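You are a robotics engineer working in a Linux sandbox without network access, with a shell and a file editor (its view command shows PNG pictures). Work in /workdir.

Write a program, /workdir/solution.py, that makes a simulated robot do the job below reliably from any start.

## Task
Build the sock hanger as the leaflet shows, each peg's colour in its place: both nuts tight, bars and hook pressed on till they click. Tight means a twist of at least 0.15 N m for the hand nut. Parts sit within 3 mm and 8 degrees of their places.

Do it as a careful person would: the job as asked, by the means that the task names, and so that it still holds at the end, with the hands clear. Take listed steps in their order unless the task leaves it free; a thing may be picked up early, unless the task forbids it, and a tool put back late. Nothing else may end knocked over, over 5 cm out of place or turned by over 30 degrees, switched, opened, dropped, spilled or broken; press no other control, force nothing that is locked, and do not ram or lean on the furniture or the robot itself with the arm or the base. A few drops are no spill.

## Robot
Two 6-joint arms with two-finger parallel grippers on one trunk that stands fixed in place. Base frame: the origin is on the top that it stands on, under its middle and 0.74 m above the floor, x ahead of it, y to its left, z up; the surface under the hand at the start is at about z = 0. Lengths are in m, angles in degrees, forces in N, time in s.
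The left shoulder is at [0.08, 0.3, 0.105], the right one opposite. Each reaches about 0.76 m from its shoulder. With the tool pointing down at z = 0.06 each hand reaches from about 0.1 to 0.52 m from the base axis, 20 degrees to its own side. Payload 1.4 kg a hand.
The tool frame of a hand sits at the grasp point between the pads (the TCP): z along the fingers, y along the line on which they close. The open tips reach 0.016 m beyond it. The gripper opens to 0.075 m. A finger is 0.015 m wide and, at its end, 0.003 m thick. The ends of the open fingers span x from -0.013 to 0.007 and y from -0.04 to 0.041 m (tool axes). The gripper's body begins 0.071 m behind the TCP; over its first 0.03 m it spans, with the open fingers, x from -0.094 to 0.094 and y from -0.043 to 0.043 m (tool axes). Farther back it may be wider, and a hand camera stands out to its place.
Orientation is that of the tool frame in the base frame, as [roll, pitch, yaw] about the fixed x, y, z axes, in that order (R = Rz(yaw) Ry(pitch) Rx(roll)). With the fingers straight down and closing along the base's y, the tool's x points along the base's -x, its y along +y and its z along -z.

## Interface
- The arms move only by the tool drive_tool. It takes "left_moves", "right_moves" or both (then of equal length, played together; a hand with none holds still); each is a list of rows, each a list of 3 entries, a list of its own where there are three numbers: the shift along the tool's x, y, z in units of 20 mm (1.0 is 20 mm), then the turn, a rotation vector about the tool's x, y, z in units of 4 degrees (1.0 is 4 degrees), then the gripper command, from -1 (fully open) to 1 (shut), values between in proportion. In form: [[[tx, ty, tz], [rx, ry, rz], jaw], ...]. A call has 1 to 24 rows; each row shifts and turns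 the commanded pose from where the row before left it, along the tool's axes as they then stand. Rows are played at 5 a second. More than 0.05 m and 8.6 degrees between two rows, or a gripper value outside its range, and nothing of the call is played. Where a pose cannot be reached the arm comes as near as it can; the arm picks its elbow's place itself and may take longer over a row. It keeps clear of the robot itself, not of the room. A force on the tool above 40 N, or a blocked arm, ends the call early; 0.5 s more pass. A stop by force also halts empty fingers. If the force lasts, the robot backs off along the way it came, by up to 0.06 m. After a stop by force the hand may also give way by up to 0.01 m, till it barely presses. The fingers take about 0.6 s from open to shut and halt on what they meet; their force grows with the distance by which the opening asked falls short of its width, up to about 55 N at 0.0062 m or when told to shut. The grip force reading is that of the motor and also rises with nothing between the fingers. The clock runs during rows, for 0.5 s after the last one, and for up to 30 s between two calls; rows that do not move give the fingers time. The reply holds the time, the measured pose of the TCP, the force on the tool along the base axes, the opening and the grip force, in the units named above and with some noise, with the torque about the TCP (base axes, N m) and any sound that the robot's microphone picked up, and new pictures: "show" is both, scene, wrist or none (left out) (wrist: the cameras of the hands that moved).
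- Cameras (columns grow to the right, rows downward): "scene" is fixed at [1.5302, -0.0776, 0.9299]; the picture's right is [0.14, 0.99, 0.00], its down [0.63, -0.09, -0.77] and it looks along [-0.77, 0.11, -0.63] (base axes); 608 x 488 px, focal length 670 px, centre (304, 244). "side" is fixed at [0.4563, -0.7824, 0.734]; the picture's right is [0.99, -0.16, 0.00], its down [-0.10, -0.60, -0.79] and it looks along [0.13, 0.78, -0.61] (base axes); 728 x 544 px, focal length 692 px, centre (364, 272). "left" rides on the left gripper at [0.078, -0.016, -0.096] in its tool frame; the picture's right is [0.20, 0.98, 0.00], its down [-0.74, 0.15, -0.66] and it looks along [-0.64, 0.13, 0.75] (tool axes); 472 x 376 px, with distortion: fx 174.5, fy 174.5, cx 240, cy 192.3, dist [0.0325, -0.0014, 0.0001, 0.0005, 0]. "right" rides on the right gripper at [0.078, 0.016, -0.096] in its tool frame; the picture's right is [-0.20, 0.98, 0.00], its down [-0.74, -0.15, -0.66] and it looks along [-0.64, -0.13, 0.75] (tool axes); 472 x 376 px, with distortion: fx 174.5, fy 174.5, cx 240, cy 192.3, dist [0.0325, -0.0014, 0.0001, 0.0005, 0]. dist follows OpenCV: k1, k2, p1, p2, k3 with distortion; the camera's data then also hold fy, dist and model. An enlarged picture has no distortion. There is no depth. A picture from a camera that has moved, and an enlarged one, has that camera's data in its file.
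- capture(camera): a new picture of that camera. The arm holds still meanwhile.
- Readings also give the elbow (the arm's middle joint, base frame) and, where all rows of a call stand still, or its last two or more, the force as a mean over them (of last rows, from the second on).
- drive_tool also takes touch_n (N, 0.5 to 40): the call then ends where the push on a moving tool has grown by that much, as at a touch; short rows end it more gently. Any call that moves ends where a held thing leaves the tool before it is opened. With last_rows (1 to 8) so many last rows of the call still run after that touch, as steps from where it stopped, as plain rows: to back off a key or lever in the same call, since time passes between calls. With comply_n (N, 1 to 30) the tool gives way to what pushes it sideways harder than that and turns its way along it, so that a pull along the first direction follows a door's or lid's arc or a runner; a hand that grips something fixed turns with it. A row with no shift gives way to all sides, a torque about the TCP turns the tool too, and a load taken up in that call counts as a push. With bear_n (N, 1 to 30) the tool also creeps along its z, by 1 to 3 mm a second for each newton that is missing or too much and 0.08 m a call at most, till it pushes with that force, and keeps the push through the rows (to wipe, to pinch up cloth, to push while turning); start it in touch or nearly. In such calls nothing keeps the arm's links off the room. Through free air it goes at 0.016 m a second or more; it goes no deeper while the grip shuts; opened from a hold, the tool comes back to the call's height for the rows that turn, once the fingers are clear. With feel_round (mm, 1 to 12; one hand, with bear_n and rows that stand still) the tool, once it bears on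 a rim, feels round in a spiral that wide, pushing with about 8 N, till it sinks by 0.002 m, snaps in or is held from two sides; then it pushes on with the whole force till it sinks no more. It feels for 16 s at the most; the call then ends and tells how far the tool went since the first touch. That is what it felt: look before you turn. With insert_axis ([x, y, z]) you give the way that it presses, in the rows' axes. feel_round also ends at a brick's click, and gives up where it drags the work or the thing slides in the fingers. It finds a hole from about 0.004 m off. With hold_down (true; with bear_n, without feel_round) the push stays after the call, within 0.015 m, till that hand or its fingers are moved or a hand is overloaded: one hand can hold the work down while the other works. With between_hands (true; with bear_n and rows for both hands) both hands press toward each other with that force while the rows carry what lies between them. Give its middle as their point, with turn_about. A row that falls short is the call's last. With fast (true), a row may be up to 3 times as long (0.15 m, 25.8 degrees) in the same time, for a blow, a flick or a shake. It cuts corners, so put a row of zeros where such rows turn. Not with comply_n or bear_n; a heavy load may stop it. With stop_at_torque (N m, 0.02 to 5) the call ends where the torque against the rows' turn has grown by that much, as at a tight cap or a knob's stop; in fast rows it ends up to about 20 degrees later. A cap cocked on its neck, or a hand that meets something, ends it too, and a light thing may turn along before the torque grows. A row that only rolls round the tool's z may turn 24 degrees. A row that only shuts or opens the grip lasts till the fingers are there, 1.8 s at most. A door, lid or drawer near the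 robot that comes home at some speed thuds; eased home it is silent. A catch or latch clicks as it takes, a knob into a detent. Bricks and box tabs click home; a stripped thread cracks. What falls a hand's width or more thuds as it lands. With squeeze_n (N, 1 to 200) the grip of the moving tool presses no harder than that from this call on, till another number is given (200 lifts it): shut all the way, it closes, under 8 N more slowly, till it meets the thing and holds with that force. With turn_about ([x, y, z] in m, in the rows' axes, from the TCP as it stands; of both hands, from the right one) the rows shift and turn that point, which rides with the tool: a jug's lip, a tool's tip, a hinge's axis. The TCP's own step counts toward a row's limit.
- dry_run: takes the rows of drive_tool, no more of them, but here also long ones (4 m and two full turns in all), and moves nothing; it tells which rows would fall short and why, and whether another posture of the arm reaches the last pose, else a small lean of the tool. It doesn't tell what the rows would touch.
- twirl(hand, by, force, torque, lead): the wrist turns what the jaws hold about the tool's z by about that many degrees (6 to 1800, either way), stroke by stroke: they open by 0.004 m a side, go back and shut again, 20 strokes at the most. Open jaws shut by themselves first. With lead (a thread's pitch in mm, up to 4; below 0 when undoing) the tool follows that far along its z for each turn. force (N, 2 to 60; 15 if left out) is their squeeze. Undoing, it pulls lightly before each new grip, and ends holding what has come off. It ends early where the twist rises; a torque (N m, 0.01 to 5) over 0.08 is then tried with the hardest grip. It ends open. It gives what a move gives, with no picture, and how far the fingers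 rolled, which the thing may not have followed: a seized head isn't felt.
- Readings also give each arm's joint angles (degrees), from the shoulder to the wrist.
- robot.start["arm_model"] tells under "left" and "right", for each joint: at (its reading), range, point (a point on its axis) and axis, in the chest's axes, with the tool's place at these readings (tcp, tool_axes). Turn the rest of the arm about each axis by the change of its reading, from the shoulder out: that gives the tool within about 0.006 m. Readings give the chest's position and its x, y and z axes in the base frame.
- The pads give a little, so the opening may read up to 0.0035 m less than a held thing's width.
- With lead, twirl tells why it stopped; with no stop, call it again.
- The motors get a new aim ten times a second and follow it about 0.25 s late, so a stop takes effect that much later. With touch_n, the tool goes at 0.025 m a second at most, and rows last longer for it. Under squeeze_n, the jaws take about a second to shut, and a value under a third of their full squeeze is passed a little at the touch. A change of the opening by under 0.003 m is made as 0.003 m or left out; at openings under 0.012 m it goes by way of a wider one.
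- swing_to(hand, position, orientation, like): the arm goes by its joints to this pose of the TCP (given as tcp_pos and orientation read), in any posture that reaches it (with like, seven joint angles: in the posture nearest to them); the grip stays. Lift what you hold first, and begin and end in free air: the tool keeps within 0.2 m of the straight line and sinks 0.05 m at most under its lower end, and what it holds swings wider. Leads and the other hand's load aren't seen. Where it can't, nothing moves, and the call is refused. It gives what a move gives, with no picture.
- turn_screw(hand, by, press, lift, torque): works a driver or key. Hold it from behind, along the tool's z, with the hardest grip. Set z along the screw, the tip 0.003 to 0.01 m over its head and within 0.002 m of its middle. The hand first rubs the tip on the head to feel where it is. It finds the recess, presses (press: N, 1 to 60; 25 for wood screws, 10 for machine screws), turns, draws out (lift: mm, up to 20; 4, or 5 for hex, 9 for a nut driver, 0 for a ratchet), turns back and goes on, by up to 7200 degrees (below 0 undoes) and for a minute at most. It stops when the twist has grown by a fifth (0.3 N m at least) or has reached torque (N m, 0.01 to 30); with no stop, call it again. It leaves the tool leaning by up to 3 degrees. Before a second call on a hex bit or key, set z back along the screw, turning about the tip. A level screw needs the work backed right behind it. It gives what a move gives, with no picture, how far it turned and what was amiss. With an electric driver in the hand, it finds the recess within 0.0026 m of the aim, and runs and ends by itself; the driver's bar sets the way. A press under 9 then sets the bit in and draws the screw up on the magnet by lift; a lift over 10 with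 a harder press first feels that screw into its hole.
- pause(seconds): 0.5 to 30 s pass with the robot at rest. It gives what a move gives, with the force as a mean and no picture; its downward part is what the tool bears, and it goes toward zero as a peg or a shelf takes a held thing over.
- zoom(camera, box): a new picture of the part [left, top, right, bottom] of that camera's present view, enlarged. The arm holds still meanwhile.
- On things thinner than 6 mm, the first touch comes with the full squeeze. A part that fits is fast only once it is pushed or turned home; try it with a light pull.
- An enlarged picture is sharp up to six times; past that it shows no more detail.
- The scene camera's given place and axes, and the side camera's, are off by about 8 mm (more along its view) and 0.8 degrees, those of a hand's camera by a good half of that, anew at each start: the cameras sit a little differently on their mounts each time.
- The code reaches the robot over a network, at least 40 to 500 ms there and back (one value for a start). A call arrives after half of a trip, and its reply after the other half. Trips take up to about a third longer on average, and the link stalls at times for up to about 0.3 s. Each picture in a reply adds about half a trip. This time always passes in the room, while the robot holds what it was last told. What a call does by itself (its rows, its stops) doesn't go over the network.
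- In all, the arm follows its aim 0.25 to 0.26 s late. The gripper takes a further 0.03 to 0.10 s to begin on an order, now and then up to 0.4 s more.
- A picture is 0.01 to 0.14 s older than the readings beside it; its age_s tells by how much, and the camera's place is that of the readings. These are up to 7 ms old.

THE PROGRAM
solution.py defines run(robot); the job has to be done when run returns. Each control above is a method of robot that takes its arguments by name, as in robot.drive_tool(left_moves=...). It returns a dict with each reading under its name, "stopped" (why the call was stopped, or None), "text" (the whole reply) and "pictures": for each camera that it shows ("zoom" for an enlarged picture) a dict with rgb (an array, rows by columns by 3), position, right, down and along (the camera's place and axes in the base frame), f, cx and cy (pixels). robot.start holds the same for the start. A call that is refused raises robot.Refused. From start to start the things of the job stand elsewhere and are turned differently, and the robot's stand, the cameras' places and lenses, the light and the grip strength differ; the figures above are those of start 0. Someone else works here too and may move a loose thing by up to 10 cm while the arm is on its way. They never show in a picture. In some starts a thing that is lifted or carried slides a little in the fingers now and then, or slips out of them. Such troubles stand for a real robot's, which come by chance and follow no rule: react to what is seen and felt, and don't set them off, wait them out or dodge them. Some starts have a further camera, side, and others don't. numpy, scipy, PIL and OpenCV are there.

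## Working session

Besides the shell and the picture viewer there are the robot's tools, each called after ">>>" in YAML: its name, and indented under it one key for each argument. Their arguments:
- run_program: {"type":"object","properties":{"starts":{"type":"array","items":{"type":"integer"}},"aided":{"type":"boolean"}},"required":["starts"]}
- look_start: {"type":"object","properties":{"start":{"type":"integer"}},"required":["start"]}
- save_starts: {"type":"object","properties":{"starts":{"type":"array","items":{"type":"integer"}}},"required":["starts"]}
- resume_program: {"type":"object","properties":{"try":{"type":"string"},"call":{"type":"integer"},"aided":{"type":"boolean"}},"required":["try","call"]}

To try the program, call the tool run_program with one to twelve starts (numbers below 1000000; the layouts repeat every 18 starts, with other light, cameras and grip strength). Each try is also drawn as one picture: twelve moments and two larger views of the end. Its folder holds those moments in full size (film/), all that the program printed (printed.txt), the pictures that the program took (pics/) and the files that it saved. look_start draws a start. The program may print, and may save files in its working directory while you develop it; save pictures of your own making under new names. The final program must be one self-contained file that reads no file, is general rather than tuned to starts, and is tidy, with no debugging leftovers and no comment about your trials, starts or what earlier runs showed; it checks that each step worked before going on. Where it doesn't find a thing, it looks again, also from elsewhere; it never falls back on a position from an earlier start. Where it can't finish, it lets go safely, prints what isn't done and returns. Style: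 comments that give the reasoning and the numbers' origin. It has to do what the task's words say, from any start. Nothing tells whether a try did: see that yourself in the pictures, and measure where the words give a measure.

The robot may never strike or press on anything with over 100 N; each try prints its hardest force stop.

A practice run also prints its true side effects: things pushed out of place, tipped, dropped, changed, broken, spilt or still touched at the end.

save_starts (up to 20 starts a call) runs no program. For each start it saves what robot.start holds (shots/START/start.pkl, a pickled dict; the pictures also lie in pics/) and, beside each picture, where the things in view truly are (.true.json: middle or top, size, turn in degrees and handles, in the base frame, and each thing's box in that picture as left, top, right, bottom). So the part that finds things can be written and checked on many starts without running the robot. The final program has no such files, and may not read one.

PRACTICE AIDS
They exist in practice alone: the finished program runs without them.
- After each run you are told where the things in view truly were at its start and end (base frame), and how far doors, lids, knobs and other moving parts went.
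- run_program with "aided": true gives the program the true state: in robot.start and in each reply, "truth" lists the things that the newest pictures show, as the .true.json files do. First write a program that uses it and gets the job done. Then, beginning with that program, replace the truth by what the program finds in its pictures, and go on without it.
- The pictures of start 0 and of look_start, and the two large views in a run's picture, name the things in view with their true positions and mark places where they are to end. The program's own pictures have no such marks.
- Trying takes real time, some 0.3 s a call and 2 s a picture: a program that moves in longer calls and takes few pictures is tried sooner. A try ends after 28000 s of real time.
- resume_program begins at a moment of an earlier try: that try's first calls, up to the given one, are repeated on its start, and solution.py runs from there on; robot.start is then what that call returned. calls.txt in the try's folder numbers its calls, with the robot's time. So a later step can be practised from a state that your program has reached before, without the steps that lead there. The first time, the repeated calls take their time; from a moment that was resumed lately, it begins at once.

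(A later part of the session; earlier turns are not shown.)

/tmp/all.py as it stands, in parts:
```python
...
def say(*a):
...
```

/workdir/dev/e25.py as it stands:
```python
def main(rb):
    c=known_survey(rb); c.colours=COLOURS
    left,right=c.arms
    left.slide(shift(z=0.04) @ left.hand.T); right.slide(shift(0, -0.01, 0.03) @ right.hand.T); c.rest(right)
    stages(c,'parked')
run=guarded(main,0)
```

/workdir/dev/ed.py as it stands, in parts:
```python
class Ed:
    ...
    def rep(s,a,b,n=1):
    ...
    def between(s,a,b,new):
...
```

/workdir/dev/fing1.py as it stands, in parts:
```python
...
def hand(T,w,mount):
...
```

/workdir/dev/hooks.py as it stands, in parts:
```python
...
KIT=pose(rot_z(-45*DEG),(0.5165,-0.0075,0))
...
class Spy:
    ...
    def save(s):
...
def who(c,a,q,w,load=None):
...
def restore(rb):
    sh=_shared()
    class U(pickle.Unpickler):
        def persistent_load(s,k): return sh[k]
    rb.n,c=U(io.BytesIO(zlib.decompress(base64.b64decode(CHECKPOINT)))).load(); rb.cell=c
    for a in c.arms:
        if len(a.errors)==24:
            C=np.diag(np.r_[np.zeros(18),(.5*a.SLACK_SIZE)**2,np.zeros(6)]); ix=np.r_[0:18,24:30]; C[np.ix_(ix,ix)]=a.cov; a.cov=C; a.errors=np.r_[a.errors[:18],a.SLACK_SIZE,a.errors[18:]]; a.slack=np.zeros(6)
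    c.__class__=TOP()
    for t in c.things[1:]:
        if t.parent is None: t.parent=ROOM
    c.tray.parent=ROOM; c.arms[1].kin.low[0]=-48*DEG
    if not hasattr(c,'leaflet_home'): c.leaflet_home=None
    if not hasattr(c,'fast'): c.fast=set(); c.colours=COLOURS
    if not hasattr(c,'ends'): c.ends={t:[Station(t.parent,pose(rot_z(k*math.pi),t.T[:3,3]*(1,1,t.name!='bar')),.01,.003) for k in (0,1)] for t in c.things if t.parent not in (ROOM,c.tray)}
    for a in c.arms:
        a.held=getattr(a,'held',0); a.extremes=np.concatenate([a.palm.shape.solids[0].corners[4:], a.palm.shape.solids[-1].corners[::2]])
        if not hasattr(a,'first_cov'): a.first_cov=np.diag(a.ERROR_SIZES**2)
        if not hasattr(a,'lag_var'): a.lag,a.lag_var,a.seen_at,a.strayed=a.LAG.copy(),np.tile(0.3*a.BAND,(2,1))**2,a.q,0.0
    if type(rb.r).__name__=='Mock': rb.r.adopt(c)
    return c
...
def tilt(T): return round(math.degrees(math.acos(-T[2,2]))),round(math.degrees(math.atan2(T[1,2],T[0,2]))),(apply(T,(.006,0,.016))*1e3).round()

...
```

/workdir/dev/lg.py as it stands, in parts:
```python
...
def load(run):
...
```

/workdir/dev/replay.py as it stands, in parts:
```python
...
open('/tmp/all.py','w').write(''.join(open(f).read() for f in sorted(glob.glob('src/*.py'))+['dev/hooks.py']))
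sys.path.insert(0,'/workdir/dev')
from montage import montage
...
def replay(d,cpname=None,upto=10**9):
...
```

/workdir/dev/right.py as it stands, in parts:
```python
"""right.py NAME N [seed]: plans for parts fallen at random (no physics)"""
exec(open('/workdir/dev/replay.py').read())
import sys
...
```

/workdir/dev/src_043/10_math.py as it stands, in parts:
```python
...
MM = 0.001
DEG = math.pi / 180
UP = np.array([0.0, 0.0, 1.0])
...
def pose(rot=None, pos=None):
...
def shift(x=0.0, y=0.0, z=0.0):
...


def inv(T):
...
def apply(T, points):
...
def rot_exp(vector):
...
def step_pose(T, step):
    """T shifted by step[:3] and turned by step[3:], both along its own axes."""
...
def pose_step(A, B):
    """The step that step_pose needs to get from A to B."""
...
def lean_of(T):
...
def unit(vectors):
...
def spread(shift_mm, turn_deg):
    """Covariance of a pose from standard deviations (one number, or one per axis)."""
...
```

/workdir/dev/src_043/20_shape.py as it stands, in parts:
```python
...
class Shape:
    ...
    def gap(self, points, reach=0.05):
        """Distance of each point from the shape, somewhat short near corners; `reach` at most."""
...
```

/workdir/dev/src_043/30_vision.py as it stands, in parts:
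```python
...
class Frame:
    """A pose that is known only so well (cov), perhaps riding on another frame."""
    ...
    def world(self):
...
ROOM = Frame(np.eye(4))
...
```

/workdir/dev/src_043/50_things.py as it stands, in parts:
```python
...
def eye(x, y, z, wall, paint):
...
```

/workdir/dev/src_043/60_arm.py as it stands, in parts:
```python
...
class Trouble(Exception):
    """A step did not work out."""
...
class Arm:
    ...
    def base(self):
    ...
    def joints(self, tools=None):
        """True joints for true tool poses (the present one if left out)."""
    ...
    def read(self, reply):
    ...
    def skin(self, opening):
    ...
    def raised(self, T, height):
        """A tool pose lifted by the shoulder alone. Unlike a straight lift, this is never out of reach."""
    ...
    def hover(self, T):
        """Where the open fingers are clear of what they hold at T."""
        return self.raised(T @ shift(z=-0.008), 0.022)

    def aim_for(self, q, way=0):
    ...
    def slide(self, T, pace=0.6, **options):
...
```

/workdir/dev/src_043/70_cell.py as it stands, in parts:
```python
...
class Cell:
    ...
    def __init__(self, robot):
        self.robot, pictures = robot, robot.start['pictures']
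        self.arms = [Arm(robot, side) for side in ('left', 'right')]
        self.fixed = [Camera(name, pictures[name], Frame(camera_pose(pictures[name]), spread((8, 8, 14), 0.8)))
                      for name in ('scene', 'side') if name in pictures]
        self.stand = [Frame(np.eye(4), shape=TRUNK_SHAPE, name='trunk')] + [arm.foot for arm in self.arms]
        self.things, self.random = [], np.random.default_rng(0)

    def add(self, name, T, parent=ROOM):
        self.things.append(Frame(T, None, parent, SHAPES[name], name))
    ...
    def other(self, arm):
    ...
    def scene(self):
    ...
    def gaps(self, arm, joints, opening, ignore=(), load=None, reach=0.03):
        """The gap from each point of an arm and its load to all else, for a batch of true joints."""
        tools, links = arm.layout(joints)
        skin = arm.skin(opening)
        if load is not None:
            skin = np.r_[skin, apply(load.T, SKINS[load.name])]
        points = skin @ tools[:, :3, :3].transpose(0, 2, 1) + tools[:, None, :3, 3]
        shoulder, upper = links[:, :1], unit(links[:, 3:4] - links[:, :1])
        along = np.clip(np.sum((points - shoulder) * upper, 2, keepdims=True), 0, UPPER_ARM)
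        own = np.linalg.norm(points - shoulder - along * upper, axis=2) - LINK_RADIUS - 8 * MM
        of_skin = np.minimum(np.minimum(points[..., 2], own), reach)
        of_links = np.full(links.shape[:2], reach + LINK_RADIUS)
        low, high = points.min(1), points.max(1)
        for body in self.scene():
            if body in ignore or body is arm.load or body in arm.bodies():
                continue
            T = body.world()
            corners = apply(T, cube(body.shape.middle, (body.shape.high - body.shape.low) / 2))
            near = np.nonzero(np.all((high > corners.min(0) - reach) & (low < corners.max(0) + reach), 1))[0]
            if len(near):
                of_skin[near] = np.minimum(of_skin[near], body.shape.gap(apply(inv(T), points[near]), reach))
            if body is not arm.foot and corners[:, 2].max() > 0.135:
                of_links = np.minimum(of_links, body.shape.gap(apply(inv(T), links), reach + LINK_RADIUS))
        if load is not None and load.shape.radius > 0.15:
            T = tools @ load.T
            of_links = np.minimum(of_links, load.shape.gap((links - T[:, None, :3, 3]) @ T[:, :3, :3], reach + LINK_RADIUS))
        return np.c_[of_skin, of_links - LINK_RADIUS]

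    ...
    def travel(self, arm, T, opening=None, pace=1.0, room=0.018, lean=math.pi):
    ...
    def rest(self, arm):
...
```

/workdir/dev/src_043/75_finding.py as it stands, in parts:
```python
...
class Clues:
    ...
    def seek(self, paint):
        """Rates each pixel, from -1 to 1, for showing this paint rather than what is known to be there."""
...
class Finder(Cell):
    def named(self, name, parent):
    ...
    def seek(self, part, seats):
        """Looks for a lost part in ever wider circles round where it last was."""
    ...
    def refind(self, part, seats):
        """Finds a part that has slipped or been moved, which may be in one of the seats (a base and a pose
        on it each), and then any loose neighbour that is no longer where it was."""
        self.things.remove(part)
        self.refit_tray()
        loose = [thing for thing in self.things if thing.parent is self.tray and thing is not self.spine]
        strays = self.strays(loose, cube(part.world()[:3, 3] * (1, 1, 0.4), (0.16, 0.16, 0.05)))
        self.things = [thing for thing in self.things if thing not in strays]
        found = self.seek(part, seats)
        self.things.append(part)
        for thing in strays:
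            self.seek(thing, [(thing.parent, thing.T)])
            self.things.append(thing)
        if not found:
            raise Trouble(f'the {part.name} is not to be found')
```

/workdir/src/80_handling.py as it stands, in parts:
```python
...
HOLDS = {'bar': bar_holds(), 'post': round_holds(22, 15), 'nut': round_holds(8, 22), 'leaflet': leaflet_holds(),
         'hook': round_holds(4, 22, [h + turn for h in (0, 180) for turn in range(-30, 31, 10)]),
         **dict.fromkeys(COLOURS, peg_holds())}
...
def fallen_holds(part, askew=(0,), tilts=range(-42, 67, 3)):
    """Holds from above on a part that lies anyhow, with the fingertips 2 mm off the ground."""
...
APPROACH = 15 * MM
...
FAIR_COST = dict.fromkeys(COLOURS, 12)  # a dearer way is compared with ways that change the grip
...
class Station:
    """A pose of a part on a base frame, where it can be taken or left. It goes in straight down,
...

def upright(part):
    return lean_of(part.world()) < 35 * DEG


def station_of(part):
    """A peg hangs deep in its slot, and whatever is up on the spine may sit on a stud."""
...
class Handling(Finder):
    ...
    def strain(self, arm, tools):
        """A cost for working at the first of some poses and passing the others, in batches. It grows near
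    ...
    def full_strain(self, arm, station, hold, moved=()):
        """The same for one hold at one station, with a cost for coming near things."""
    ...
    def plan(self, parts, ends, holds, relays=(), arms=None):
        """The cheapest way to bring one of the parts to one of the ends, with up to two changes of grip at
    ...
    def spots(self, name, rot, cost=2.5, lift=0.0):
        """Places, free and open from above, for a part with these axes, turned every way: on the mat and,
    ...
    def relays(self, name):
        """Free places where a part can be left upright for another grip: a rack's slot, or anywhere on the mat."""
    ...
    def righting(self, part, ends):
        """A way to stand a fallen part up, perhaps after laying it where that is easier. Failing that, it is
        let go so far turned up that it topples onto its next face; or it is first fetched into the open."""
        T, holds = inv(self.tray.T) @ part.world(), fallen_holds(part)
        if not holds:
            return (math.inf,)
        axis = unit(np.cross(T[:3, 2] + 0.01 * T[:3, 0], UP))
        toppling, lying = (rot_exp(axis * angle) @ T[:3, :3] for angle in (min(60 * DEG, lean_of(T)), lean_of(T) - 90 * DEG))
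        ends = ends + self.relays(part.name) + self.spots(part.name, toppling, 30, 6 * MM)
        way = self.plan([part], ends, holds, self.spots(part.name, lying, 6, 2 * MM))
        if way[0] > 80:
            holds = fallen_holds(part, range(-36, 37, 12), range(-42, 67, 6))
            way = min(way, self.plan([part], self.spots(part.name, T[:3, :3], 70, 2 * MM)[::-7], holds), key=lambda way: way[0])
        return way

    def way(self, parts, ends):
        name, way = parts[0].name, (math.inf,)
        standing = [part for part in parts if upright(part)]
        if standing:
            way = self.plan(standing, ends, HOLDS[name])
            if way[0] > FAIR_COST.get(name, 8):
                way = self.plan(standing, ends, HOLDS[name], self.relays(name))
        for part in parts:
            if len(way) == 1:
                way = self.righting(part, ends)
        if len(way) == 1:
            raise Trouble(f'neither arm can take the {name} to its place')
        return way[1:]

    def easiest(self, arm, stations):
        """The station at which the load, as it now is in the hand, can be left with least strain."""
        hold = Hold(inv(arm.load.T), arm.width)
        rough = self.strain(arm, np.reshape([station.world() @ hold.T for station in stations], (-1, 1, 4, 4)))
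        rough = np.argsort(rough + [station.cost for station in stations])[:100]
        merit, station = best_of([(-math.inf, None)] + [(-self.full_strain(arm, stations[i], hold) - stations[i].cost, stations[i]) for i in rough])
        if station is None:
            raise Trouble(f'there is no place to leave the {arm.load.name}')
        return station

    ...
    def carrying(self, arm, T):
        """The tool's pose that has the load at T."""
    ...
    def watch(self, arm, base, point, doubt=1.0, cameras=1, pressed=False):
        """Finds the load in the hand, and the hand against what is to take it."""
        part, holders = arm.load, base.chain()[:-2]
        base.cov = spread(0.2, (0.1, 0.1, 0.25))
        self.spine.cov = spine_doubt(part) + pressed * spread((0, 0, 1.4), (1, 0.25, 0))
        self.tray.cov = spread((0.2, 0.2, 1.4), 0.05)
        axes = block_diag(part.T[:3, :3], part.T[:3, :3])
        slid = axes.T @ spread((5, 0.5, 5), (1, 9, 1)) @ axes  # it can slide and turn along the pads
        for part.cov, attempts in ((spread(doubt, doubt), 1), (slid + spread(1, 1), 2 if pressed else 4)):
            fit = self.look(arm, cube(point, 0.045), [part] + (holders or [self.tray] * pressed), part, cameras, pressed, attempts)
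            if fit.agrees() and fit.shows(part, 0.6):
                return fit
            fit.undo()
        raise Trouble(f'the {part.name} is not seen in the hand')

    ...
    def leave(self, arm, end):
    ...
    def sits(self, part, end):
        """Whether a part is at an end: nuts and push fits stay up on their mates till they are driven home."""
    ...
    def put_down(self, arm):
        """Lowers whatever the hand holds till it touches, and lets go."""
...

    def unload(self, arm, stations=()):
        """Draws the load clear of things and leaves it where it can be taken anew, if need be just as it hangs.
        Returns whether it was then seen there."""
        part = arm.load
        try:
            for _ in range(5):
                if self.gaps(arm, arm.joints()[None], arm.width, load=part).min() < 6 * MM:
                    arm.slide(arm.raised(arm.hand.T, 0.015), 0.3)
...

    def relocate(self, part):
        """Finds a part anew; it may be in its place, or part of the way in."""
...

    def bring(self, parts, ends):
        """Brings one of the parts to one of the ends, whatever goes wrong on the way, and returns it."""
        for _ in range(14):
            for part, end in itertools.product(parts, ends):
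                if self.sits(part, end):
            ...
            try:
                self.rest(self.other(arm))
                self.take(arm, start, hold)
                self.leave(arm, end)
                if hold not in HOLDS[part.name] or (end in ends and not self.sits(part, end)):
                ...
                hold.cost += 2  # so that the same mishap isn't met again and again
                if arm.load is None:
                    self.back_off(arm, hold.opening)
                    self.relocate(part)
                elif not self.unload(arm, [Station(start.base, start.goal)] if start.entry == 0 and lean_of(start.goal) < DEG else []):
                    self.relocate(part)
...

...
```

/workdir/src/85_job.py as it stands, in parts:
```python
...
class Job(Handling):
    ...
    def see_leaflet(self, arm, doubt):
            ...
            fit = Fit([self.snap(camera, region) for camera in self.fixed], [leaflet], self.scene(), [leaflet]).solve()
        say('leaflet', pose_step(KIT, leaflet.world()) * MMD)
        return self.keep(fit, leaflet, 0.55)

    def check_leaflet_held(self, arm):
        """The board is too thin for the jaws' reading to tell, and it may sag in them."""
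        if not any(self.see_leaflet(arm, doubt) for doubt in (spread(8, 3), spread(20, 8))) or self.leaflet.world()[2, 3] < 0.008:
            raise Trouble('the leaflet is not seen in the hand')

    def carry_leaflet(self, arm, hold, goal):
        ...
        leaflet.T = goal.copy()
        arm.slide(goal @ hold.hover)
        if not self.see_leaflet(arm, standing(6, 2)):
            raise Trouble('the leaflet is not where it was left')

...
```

```bash
cd /workdir; python3 - <<'E'
import sys; sys.path.insert(0,'/workdir/dev'); from ed import Ed
e=Ed('src/60_arm.py')
e.rep('''        """Where the open fingers are clear of what they hold at T."""
        return self.raised(T @ shift(z=-0.008), 0.022)
''','''        """Where the open fingers are clear of what they hold at T; a finger that is underneath has to be drawn out."""
        return T @ shift(z=-0.03) if abs(T[2, 1]) > 0.45 else self.raised(T @ shift(z=-0.008), 0.022)
''')
e.save()
e=Ed('src/70_cell.py')
e.rep("        self.things, self.random = [], np.random.default_rng(0)\n","        self.things, self.random = [], np.random.default_rng(0)\n        self.missed = []  # things that are being looked for, and may yet be where they were\n")
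e.rep('''        for body in self.scene():
            if body in ignore or body is arm.load''','''        for body in self.scene() + self.missed:
            if body in ignore or body is arm.load''')
e.save()
e=Ed('src/75_finding.py')
e.between('''        self.things = [thing for thing in self.things if thing not in strays]
''','''        if not found:''','''        self.things = [thing for thing in self.things if thing not in strays]
        self.missed = [thing for thing in [part] + strays if thing.parent is not ROOM]
        found = self.seek(part, seats)
        self.things.append(part)
        for thing in strays:
            self.seek(thing, [(thing.parent, thing.T)])
            self.things.append(thing)
        self.missed = []
''')
e.save()
E
tail -12 src/75_finding.py; cat dev/ed.py; sed -n 1,20p src/30_vision.py; sed -n 55,102p src/10_math.py
sed -i "s/    if not hasattr(c,'leaflet_home'): c.leaflet_home=None/    if not hasattr(c,'leaflet_home'): c.leaflet_home=None\n    c.missed=[]/" dev/hooks.py
cat > /tmp/l2.py <<'E'
exec(open('/workdir/dev/replay.py').read())
c=replay('043_start10','staged'); B=sorted(c.named('bar',c.tray),key=lambda t:t.T[0,3])
for b,x in zip(B,(-135,-80)): b.parent=c.spine; b.T=shift(x*MM)
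p=B[2]; p.T=step_pose(np.eye(4),np.array([312.64,4.29,26.45,6.67,-89.82,6.68])/MMD); a=c.arms[1]
print(len(fallen_holds(p)))
st=station_of(p)
for hs in (fallen_holds(p),fallen_holds(p, range(-36, 37, 12), range(-42, 67, 6))):
    r=c.strain(a,np.array([p.world()@h.reach for h in hs])[:,None]); ok=np.argsort(r)[:np.isfinite(r).sum()]
    print('reachable',len(ok),'free',sum(np.isfinite(c.full_strain(a,st,hs[i])) for i in ok))
    for i in ok[:6]:
        h=hs[i]; T=p.world()@h.reach; print(round(r[i],1),tilt(inv(KIT)@T),h.width,c.full_strain(a,st,h),p.shape.gap(apply(h.T,a.skin(h.width+4*MM))).min().round(4),who(c,a,a.joints(T),h.opening))
E
python3 /tmp/l2.py
```

```text
        loose = [thing for thing in self.things if thing.parent is self.tray and thing is not self.spine]
        strays = self.strays(loose, cube(part.world()[:3, 3] * (1, 1, 0.4), (0.16, 0.16, 0.05)))
        self.things = [thing for thing in self.things if thing not in strays]
        self.missed = [thing for thing in [part] + strays if thing.parent is not ROOM]
        found = self.seek(part, seats)
        self.things.append(part)
        for thing in strays:
            self.seek(thing, [(thing.parent, thing.T)])
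            self.things.append(thing)
        self.missed = []
        if not found:
            raise Trouble(f'the {part.name} is not to be found')
class Ed:
    def __init__(s,p): s.p='/workdir/'+p; s.s=open(s.p).read()
    def rep(s,a,b,n=1):
        assert s.s.count(a)==n,(a,s.s.count(a)); s.s=s.s.replace(a,b); return s
    def between(s,a,b,new):
        assert s.s.count(a)==1,(a,s.s.count(a)); i=s.s.index(a); j=s.s.index(b,i+1) if b else len(s.s); s.s=s.s[:i]+new+s.s[j:]; return s
    def save(s): open(s.p,'w').write(s.s)

# ---------------------------------------------------------------- fitting shapes to pictures

class Frame:
    """A pose that is known only so well (cov), perhaps riding on another frame."""

    def __init__(self, T, cov=None, parent=None, shape=None, name=''):
        self.T, self.cov, self.parent, self.shape, self.name = T, cov, parent, shape, name

    def world(self):
        return self.T if self.parent is None else self.parent.world() @ self.T

    def chain(self):
        return [self] + (self.parent.chain() if self.parent else [])


ROOM = Frame(np.eye(4))


def colour_features(rgb):
    return rot_exp((0, 0, angle))


def step_pose(T, step):
    """T shifted by step[:3] and turned by step[3:], both along its own axes."""
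    return T @ pose(rot_exp(step[3:]), step[:3])


def pose_step(A, B):
    """The step that step_pose needs to get from A to B."""
    D = inv(A) @ B
    return np.r_[D[:3, 3], rot_log(D[:3, :3])]


def blend(A, B, part):
    return step_pose(A, part * pose_step(A, B))


def yaw_of(T):
    return math.atan2(T[1, 0], T[0, 0])


def lean_of(T):
    return math.acos(np.clip(T[2, 2], -1, 1))


def wrap(angle, period=2 * math.pi):
    return (angle + period / 2) % period - period / 2


def unit(vectors):
    return vectors / np.maximum(np.linalg.norm(vectors, axis=-1, keepdims=True), 1e-12)


def best_of(entries):
    return max(entries, key=lambda entry: entry[0])


def spread(shift_mm, turn_deg):
    """Covariance of a pose from standard deviations (one number, or one per axis)."""
    return np.diag(np.r_[np.broadcast_to(shift_mm, 3) * MM, np.broadcast_to(turn_deg, 3) * DEG] ** 2)


def standing(shift_mm, turn_deg):
    """Covariance of the pose of a thing that stands on a level surface."""
    return spread((shift_mm, shift_mm, 0.01), (0.01, 0.01, turn_deg))


444
reachable 1 free 0
23.0 (57, 98, array([320., -79.,  19.])) 0.014 inf 0.002 {'own': 3.2, 'bar15': 1.9}
reachable 16 free 0
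0.2 (54, 62, array([321., -80.,  19.])) 0.014 inf 0.002 {'own': 11.5, 'tray0': 10.6, 'bar15': 0.1, 'bar16': -0.3}
0.3 (54, 74, array([321., -80.,  19.])) 0.014 inf 0.002 {'own': 11.5, 'tray0': 10.6, 'bar15': 0.3, 'bar16': 2.6}
0.4 (54, 62, array([316., -43.,  19.])) 0.014 inf 0.002 {'own': 11.5, 'tray0': -0.8, 'bar15': 8.9, 'bar16': -2.0}
0.4 (48, 62, array([321., -81.,  19.])) 0.014 inf 0.002 {'own': 18.6, 'tray0': 10.6, 'bar15': 0.0, 'bar16': -0.3}
0.7 (54, 62, array([313., -21.,  19.])) 0.014 inf 0.002 {'own': 11.5, 'tray0': 5.3, 'bar16': -3.5}
0.7 (54, 74, array([316., -43.,  19.])) 0.014 inf 0.002 {'own': 11.5, 'tray0': -1.4, 'bar15': 8.7, 'bar16': -1.2}
```

```bash
cd /workdir; python3 - <<'E'
import sys; sys.path.insert(0,'/workdir/dev'); from ed import Ed
e=Ed('src/80_handling.py')
e.between('''        axis = unit(np.cross(T[:3, 2] + 0.01''','''        if way[0] > 80:''','''        lean = lean_of(T)
        axis = unit(np.cross(T[:3, 2 if 10 * DEG < lean < 150 * DEG else 0], UP))  # a bar is to roll about its length
        ends = ends + self.relays(part.name)
        for angle, lift, cost in ((70, 13, 30), (60, 6, 40)):  # the more it is turned, the lower the hand's body hangs
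            ends += self.spots(part.name, rot_exp(axis * min(angle * DEG, lean)) @ T[:3, :3], cost, lift * MM)
        lying = T[:3, :3] if abs(lean - 90 * DEG) < 12 * DEG else rot_exp(axis * (lean - 90 * DEG)) @ T[:3, :3]
        way = self.plan([part], ends, holds, self.spots(part.name, lying, 6, 2 * MM))
''')
e.between('''    def way(self, parts, ends):''','''    def easiest(''','''    def way(self, parts, ends):
        """The next leg for one of the parts (arm, start, hold and end), or nothing if there is none."""
        standing, way = [part for part in parts if upright(part)], (math.inf,)
        if standing:
            name = standing[0].name
            way = self.plan(standing, ends, HOLDS[name])
            if way[0] > FAIR_COST.get(name, 8):
                way = self.plan(standing, ends, HOLDS[name], self.relays(name))
        for part in parts:
            if len(way) == 1 and not (part in standing and station_of(part).entry):
                way = self.righting(part, ends)
        return way[1:]

''')
e.between('''    def unload(self, arm, stations=()):''','''    def relocate(''','''    def unload(self, arm, start=None):
        """Draws the load clear of things and leaves it where it can be taken anew, if need be just as it
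        hangs or as it lay at the start. Returns whether it was then seen there."""
        part = arm.load
        back = [Station(start.base, start.goal)] if start and start.entry == 0 else []
        try:
            for _ in range(5):
                if self.gaps(arm, arm.joints()[None], arm.width, load=part).min() < 6 * MM:
                    arm.slide(arm.raised(arm.hand.T, 0.015), 0.3)
            self.leave(arm, self.easiest(arm, [station for station in back if lean_of(station.goal) < DEG] + self.relays(part.name)))
            return True
        except Trouble as trouble:
            print(trouble)
            say('TROUBLE2', trouble)
        with contextlib.suppress(Trouble):
            if arm.load is not None:
                rots = [(inv(self.tray.T) @ thing.world())[:3, :3] for thing in [part] + back]
                spot = self.easiest(arm, back + [spot for rot in rots for spot in self.spots(part.name, rot)])
                self.travel(arm, self.carrying(arm, shift(z=APPROACH) @ spot.world()))
        self.put_down(arm)
        return False

''')
e.between('''        for _ in range(14):
            for part, end in''','''            try:
                self.rest(self.other(arm))
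                self.take''','''        begun = []
        for _ in range(24):
            for part, end in itertools.product(parts, ends):
                if self.sits(part, end):
                    part.T, part.parent, self.ends[part] = inv(end.base.world()) @ part.world(), end.base, ends
                    return part
            way = self.way(begun, ends) or self.way([part for part in parts if part not in begun], ends)
            if not way:
                raise Trouble(f'neither arm can take the {parts[0].name} to its place')
            arm, start, hold, end = way
            part = start.part
            begun, self.ends[part] = [part], ends
''')
e.rep("elif not self.unload(arm, [Station(start.base, start.goal)] if start.entry == 0 and lean_of(start.goal) < DEG else []):","elif not self.unload(arm, start):")
e.rep('''        axes = block_diag(part.T[:3, :3], part.T[:3, :3])
        slid = axes.T @ spread((5, 0.5, 5), (1, 9, 1)) @ axes  # it can slide and turn along the pads
        for part.cov, attempts in ((spread(doubt, doubt), 1), (slid + spread(1, 1), 2 if pressed else 4)):''','''        for part.cov, attempts in ((spread(doubt, doubt), 1), (slid(part, 5, 9) + spread(1, 1), 2 if pressed else 4)):''')
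e.rep('''def upright(part):''','''def slid(load, shift_mm, turn_deg):
    """Covariance of a load's pose in the hand: it can slide and turn along the pads, but hardly across them."""
    rot = load.T[:3, :3].T
    rates = np.block([[rot, rot @ np.cross(np.eye(3), load.T[:3, 3]).T], [np.zeros((3, 3)), rot]])
    return rates @ spread((shift_mm, 0.5, shift_mm), (1, turn_deg, 1)) @ rates.T


def upright(part):''')
e.save()
e=Ed('src/85_job.py')
e.between('''        if arm.load is None:
            fit = self.fit(''','''        say('leaflet', pose_step''','''        cameras = self.fixed + [arm.camera] * (arm.load is None)
        fit = self.fit([(camera, region) for camera in cameras], [leaflet], self.things, 4 if arm.load is None else 2)
''')
e.rep('''        if not any(self.see_leaflet(arm, doubt) for doubt in (spread(8, 3), spread(20, 8))) or self.leaflet.world()[2, 3] < 0.008:
''','''        doubts = (slid(self.leaflet, 2, 2), slid(self.leaflet, 6, 6) + spread(5, 2), spread(20, 8))
        if not any(self.see_leaflet(arm, doubt) for doubt in doubts) or self.leaflet.world()[2, 3] < 0.008:
''')
e.rep('''        arm.slide(goal @ hold.hover)
''','''        arm.slide(arm.hand.T @ inv(hold.T) @ hold.hover)
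''')
e.save()
E
cat > /tmp/l3.py <<'E'
exec(open('/workdir/dev/replay.py').read())
f=Frame(pose(rot_exp([.3,-.5,1]),(.05,-.02,.2))); C=slid(f,5,9); rng=np.random.default_rng(0)
S=np.array([pose_step(f.T,step_pose(np.eye(4),.01*rng.normal(size=6)*np.sqrt(np.diag(spread((5,.5,5),(1,9,1)))))@f.T)*100 for _ in range(4000)])
print(np.abs(np.cov(S.T)-C).max()/np.abs(C).max(), np.sqrt(np.diag(C))*MMD,S.std(0)*MMD, np.corrcoef(S.T)[0,4], C[0,4]/np.sqrt(C[0,0]*C[4,4]))
E
python3 /tmp/l3.py; sed -n 192,316p src/30_vision.py
```

```text
0.0448585132291889 [10.7  27.47 15.59  6.55  4.7   4.24] [10.59 26.85 15.21  6.4   4.62  4.16] 0.9371753899073422 0.9396966495319448
class Fit:
    """Moves the free frames, within their uncertainty, till the bodies' edges lie on edges
    in the views. `scene` is all that can hide them or lie behind them."""

    NOISE = 1.2  # pixels; more than an edge's scatter, since neighbouring points err alike

    def __init__(self, views, bodies, scene, free):
        self.views, self.bodies, self.scene, self.free = views, bodies, scene, free
        self.priors = [frame.T.copy() for frame in free]
        self.prior_cov = np.zeros((6 * len(free),) * 2)
        for i, frame in enumerate(free):
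            self.prior_cov[6 * i:6 * i + 6, 6 * i:6 * i + 6] = frame.cov
        self.prior_info = np.linalg.inv(self.prior_cov)
        self.cov, self.outlines, self.matched = self.prior_cov, [], {}
        self.random = np.random.default_rng(0)

    def draw(self, spacing):
        drawn = []
        for view in self.views:
            scene = [body for body in self.scene + view.shades if view.shows(body)]
            drawn += [Outline(view, body, scene, spacing) for body in self.bodies if body in scene]
        self.outlines = [o for o in drawn if len(o.local)]
        return bool(self.outlines)

    def strayed(self):
        return np.concatenate([pose_step(prior, frame.T) for prior, frame in zip(self.priors, self.free)])

    def move(self, step):
        for i, frame in enumerate(self.free):
            frame.T = step_pose(frame.T, step[6 * i:6 * i + 6])

    def jacobian(self):
        return np.concatenate([o.jacobian(self.free) for o in self.outlines])

    def search(self, scale):
        """Tries many poses at random and closes in on the best; this gets past wrong edges
        that would trap the refinement. Returns how widely it looked (pixels)."""
        if not self.draw(9):
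            return 0.0
        J, cov = self.jacobian(), self.prior_cov * scale ** 2
        width = float(np.clip(3 * np.percentile(np.sqrt(np.sum(J @ cov * J, 1)), 80), 4, 90))
        pitch = max(1.0, width / 24)
        steps = int(width / pitch) + 2
        strength = np.concatenate([o.profile(steps, pitch, round(max(1.0, 0.7 * pitch), 1)) for o in self.outlines])
        some = self.random.permutation(len(J))[:500]
        J, score = (J[some] / pitch).astype(np.float32), edge_score(strength[some]).astype(np.float32)
        score -= score.mean(1, keepdims=True)
        score[:, [0, -1]] = 0
        mean, strayed, rows = np.zeros(len(cov)), self.strayed(), np.arange(len(J)) * score.shape[1]
        for soften in (3.0, 2.2, 1.6, 1.2, 0.9, 0.6, 0.4):
            soft = cv2.GaussianBlur(score, (2 * int(3 * soften) + 3, 1), soften).ravel()
            trials = mean + self.random.standard_normal((1200, len(cov))) @ np.linalg.cholesky(cov).T
            at = np.clip(trials.astype(np.float32) @ J.T + steps + 0.5, 0, 2 * steps).astype(np.int32)
            far = np.sum((trials + strayed) @ self.prior_info * (trials + strayed), 1)
            best = trials[np.argsort(0.1 * far - soft[at + rows].sum(1))[:40]]
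            mean, cov = best[:15].mean(0), 1.2 * np.cov(best.T) + 0.08 * cov
        self.move(mean)
        return width

    def refine(self, widths):
        """Least squares on the nearest likely edges, with an ever narrower idea of near."""
        self.matched = {}
        if not self.draw(6):
            return
        steps = int(2.5 * widths[0]) + 2
        place, strength = edge_peaks(np.concatenate([o.profile(steps, 1.0, 0.9) for o in self.outlines]), 1.0)
        merit = edge_score(strength) * np.sqrt(strength / np.maximum(strength[:, :1], 1e-9))
        rows = np.arange(len(place))
        for width in widths:
            J = self.jacobian()
            miss = place - np.concatenate([o.offsets() for o in self.outlines])[:, None]
            likely = merit * np.exp(-0.5 * (miss / width) ** 2)
            pick = likely.argmax(1)
            miss, weight = miss[rows, pick], likely[rows, pick] / self.NOISE ** 2
            self.cov = np.linalg.inv(J.T * weight @ J + self.prior_info)
            self.move(self.cov @ (J.T @ (weight * miss) - self.prior_info @ self.strayed()))
        found = np.split((np.abs(miss) < 1.5) & (strength[rows, pick] > 0.02),
                         np.cumsum([len(o.local) for o in self.outlines])[:-1])
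        self.matched = {(o.view, o.body): hit[o.plain] for o, hit in zip(self.outlines, found)}

    def solve(self, tries=1):
        """Further tries start from poses drawn at random, and the one that finds most edges counts."""
        results = []
        for attempt in range(tries):
            if attempt:
                self.undo()
                self.move(np.linalg.cholesky(self.prior_cov) @ self.random.standard_normal(len(self.prior_cov)))
            scale = 1.0
            while self.search(scale) > 14 and scale > 0.05:
                scale *= 0.35
            self.refine((4, 3, 2.5, 2))
            self.refine((2, 1.5, 1.2, 1, 1))
            results.append((self.rating(), [frame.T for frame in self.free], self.cov, self.matched))
        _, Ts, self.cov, self.matched = best_of(results)
        for frame, T in zip(self.free, Ts):
            frame.T = T
        return self

    def support(self, body=None, view=None):
        """Which share of the expected outline was found, and how many points that is of."""
        hits = [hit for (v, b), hit in self.matched.items() if body in (None, b) and view in (None, v)]
        hits = np.concatenate(hits) if hits else np.zeros(0)
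        return (float(hits.mean()) if len(hits) else 0.0), len(hits)

    def rating(self):
        support, count = self.support()
        return support * count / (count + 15)

    def shows(self, body=None, least=0.4, view=None):
        """Whether enough of an outline was found; the fewer its points, the less they tell against it."""
        support, count = self.support(body, view)
        return support > least - 1 / math.sqrt(count + 1)

    def agrees(self):
        """A right fit finds 0.6 to 0.9 of the outlines in each view, and a wrong one 0.45 at most."""
        return all(self.shows(least=0.55, view=view) for view in self.views)

    def cov_of(self, frame):
        i = 6 * self.free.index(frame)
        return self.cov[i:i + 6, i:i + 6]

    def undo(self):
        for frame, prior in zip(self.free, self.priors):
            frame.T = prior.copy()
```

```bash
cd /workdir && ls src dev | head -80 && wc -l src/* && cat dev/build.sh
```

```text
dev:
an17.py
an5.py
ba.pkl
ba.py
ba0.py
ba2.pkl
ba2.py
bias.py
build.sh
calib.py
calls.py
drift.py
drops.py
e10.py
e11.py
e12.py
e13.py
e14.py
e15.py
e16.py
e17.py
e18.py
e19.py
e2.py
e20.py
e21.py
e22.py
e23.py
e24.py
e25.py
e26.py
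e27.py
e28.py
e29.py
e3.py
e30.py
e4.py
e5.py
e6.py
e7.py
e8.py
e9.py
ed.py
env.py
explib.py
feas.py
fing.pkl
fing0.py
fing1.py
gba.py
hooks.py
jlog.py
kin0.py
leaf.py
leaf2.py
leaflets.pkl
lg.py
mock.py
model.py
montage.py
off.py
pecks.py
pk.sh
pp.py
reads.py
replay.py
right.py
sim.py
snaps.py
src_038
src_039
src_041
src_042
src_043
strokes.py
sv.py
t1.py
t10.py
t11.py
   102 src/10_math.py
   137 src/20_shape.py
   316 src/30_vision.py
    96 src/40_kinematics.py
   132 src/50_things.py
   317 src/60_arm.py
   224 src/70_cell.py
   490 src/75_finding.py
   633 src/80_handling.py
   265 src/85_job.py
  2712 total
#!/bin/bash
# build.sh [experiment.py [checkpoint.pkl]]
cd /workdir
if [ -n "$1" ]; then cat src/*.py dev/hooks.py "$1" > solution.py; else cat src/*.py > solution.py; fi
if [ -n "$2" ]; then echo "CHECKPOINT='$(base64 -w0 $2)'" >> solution.py; fi
```

```bash
cd /workdir && export OMP_NUM_THREADS=1 OPENBLAS_NUM_THREADS=1 && dev/build.sh dev/e25.py && time python3 dev/mock.py 2 2>&1 | tail -30
```

```text
[667 709s] EXTRA {'heard': 'snap'}
[667 709s]   push left 10 [-35.49  -1.02 -75.81] [-3.11 12.79  2.04] [-0.4  0.9 -0.3] [ 0.25 -1.01  0.42 -0.64  0.31 -0.25]
[668 710s]   push left 4 [-13.89  -0.54 -42.61] [-0.66  5.41  0.75] [-0.4  0.9 -0.3] [-0.25 -1.3  -0.7  -0.64  0.31  0.25]
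[669 711s]   push left 1.5 [ -5.13  -0.22 -13.52] [-0.3   2.13  0.29] [-0.4  0.9 -0.3] [ 0.   -1.3  -0.7   0.22  0.31  0.25]
[670 712s]   push left 0 [-0.43 -0.21 -0.57] [-0.07  0.13 -0.  ] [-0.4  0.9 -0.3] [ 0.   -1.3  -0.7  -0.64  0.31 -0.01]
[675 715s] tray [0. 0. 0. 0. 0. 0.]
[678 716s] hook [0. 0. 0. 0. 0. 0.] spine [0. 0. 0. 0. 0. 0.]
[678 716s] checkpoint hook
[678 716s] cpu 9
[683 721s] strays []
[683 721s] checkpoint end
[683 721s] cpu 1
mock ok: calls 683 pictures 278 time 722 cpu 126.3
real	2m7.109s
user	2m6.125s
sys	0m0.763s
```

```bash
cd /workdir
cp -r src dev/src_044 && dev/build.sh dev/e28.py && cat dev/e28.py && python3 -c "import ast;ast.parse(open('solution.py').read())"
```

```text
def main(rb):
    c=Job(rb); rb.cell=c
    stages(c)
run=guarded(main,2)
```

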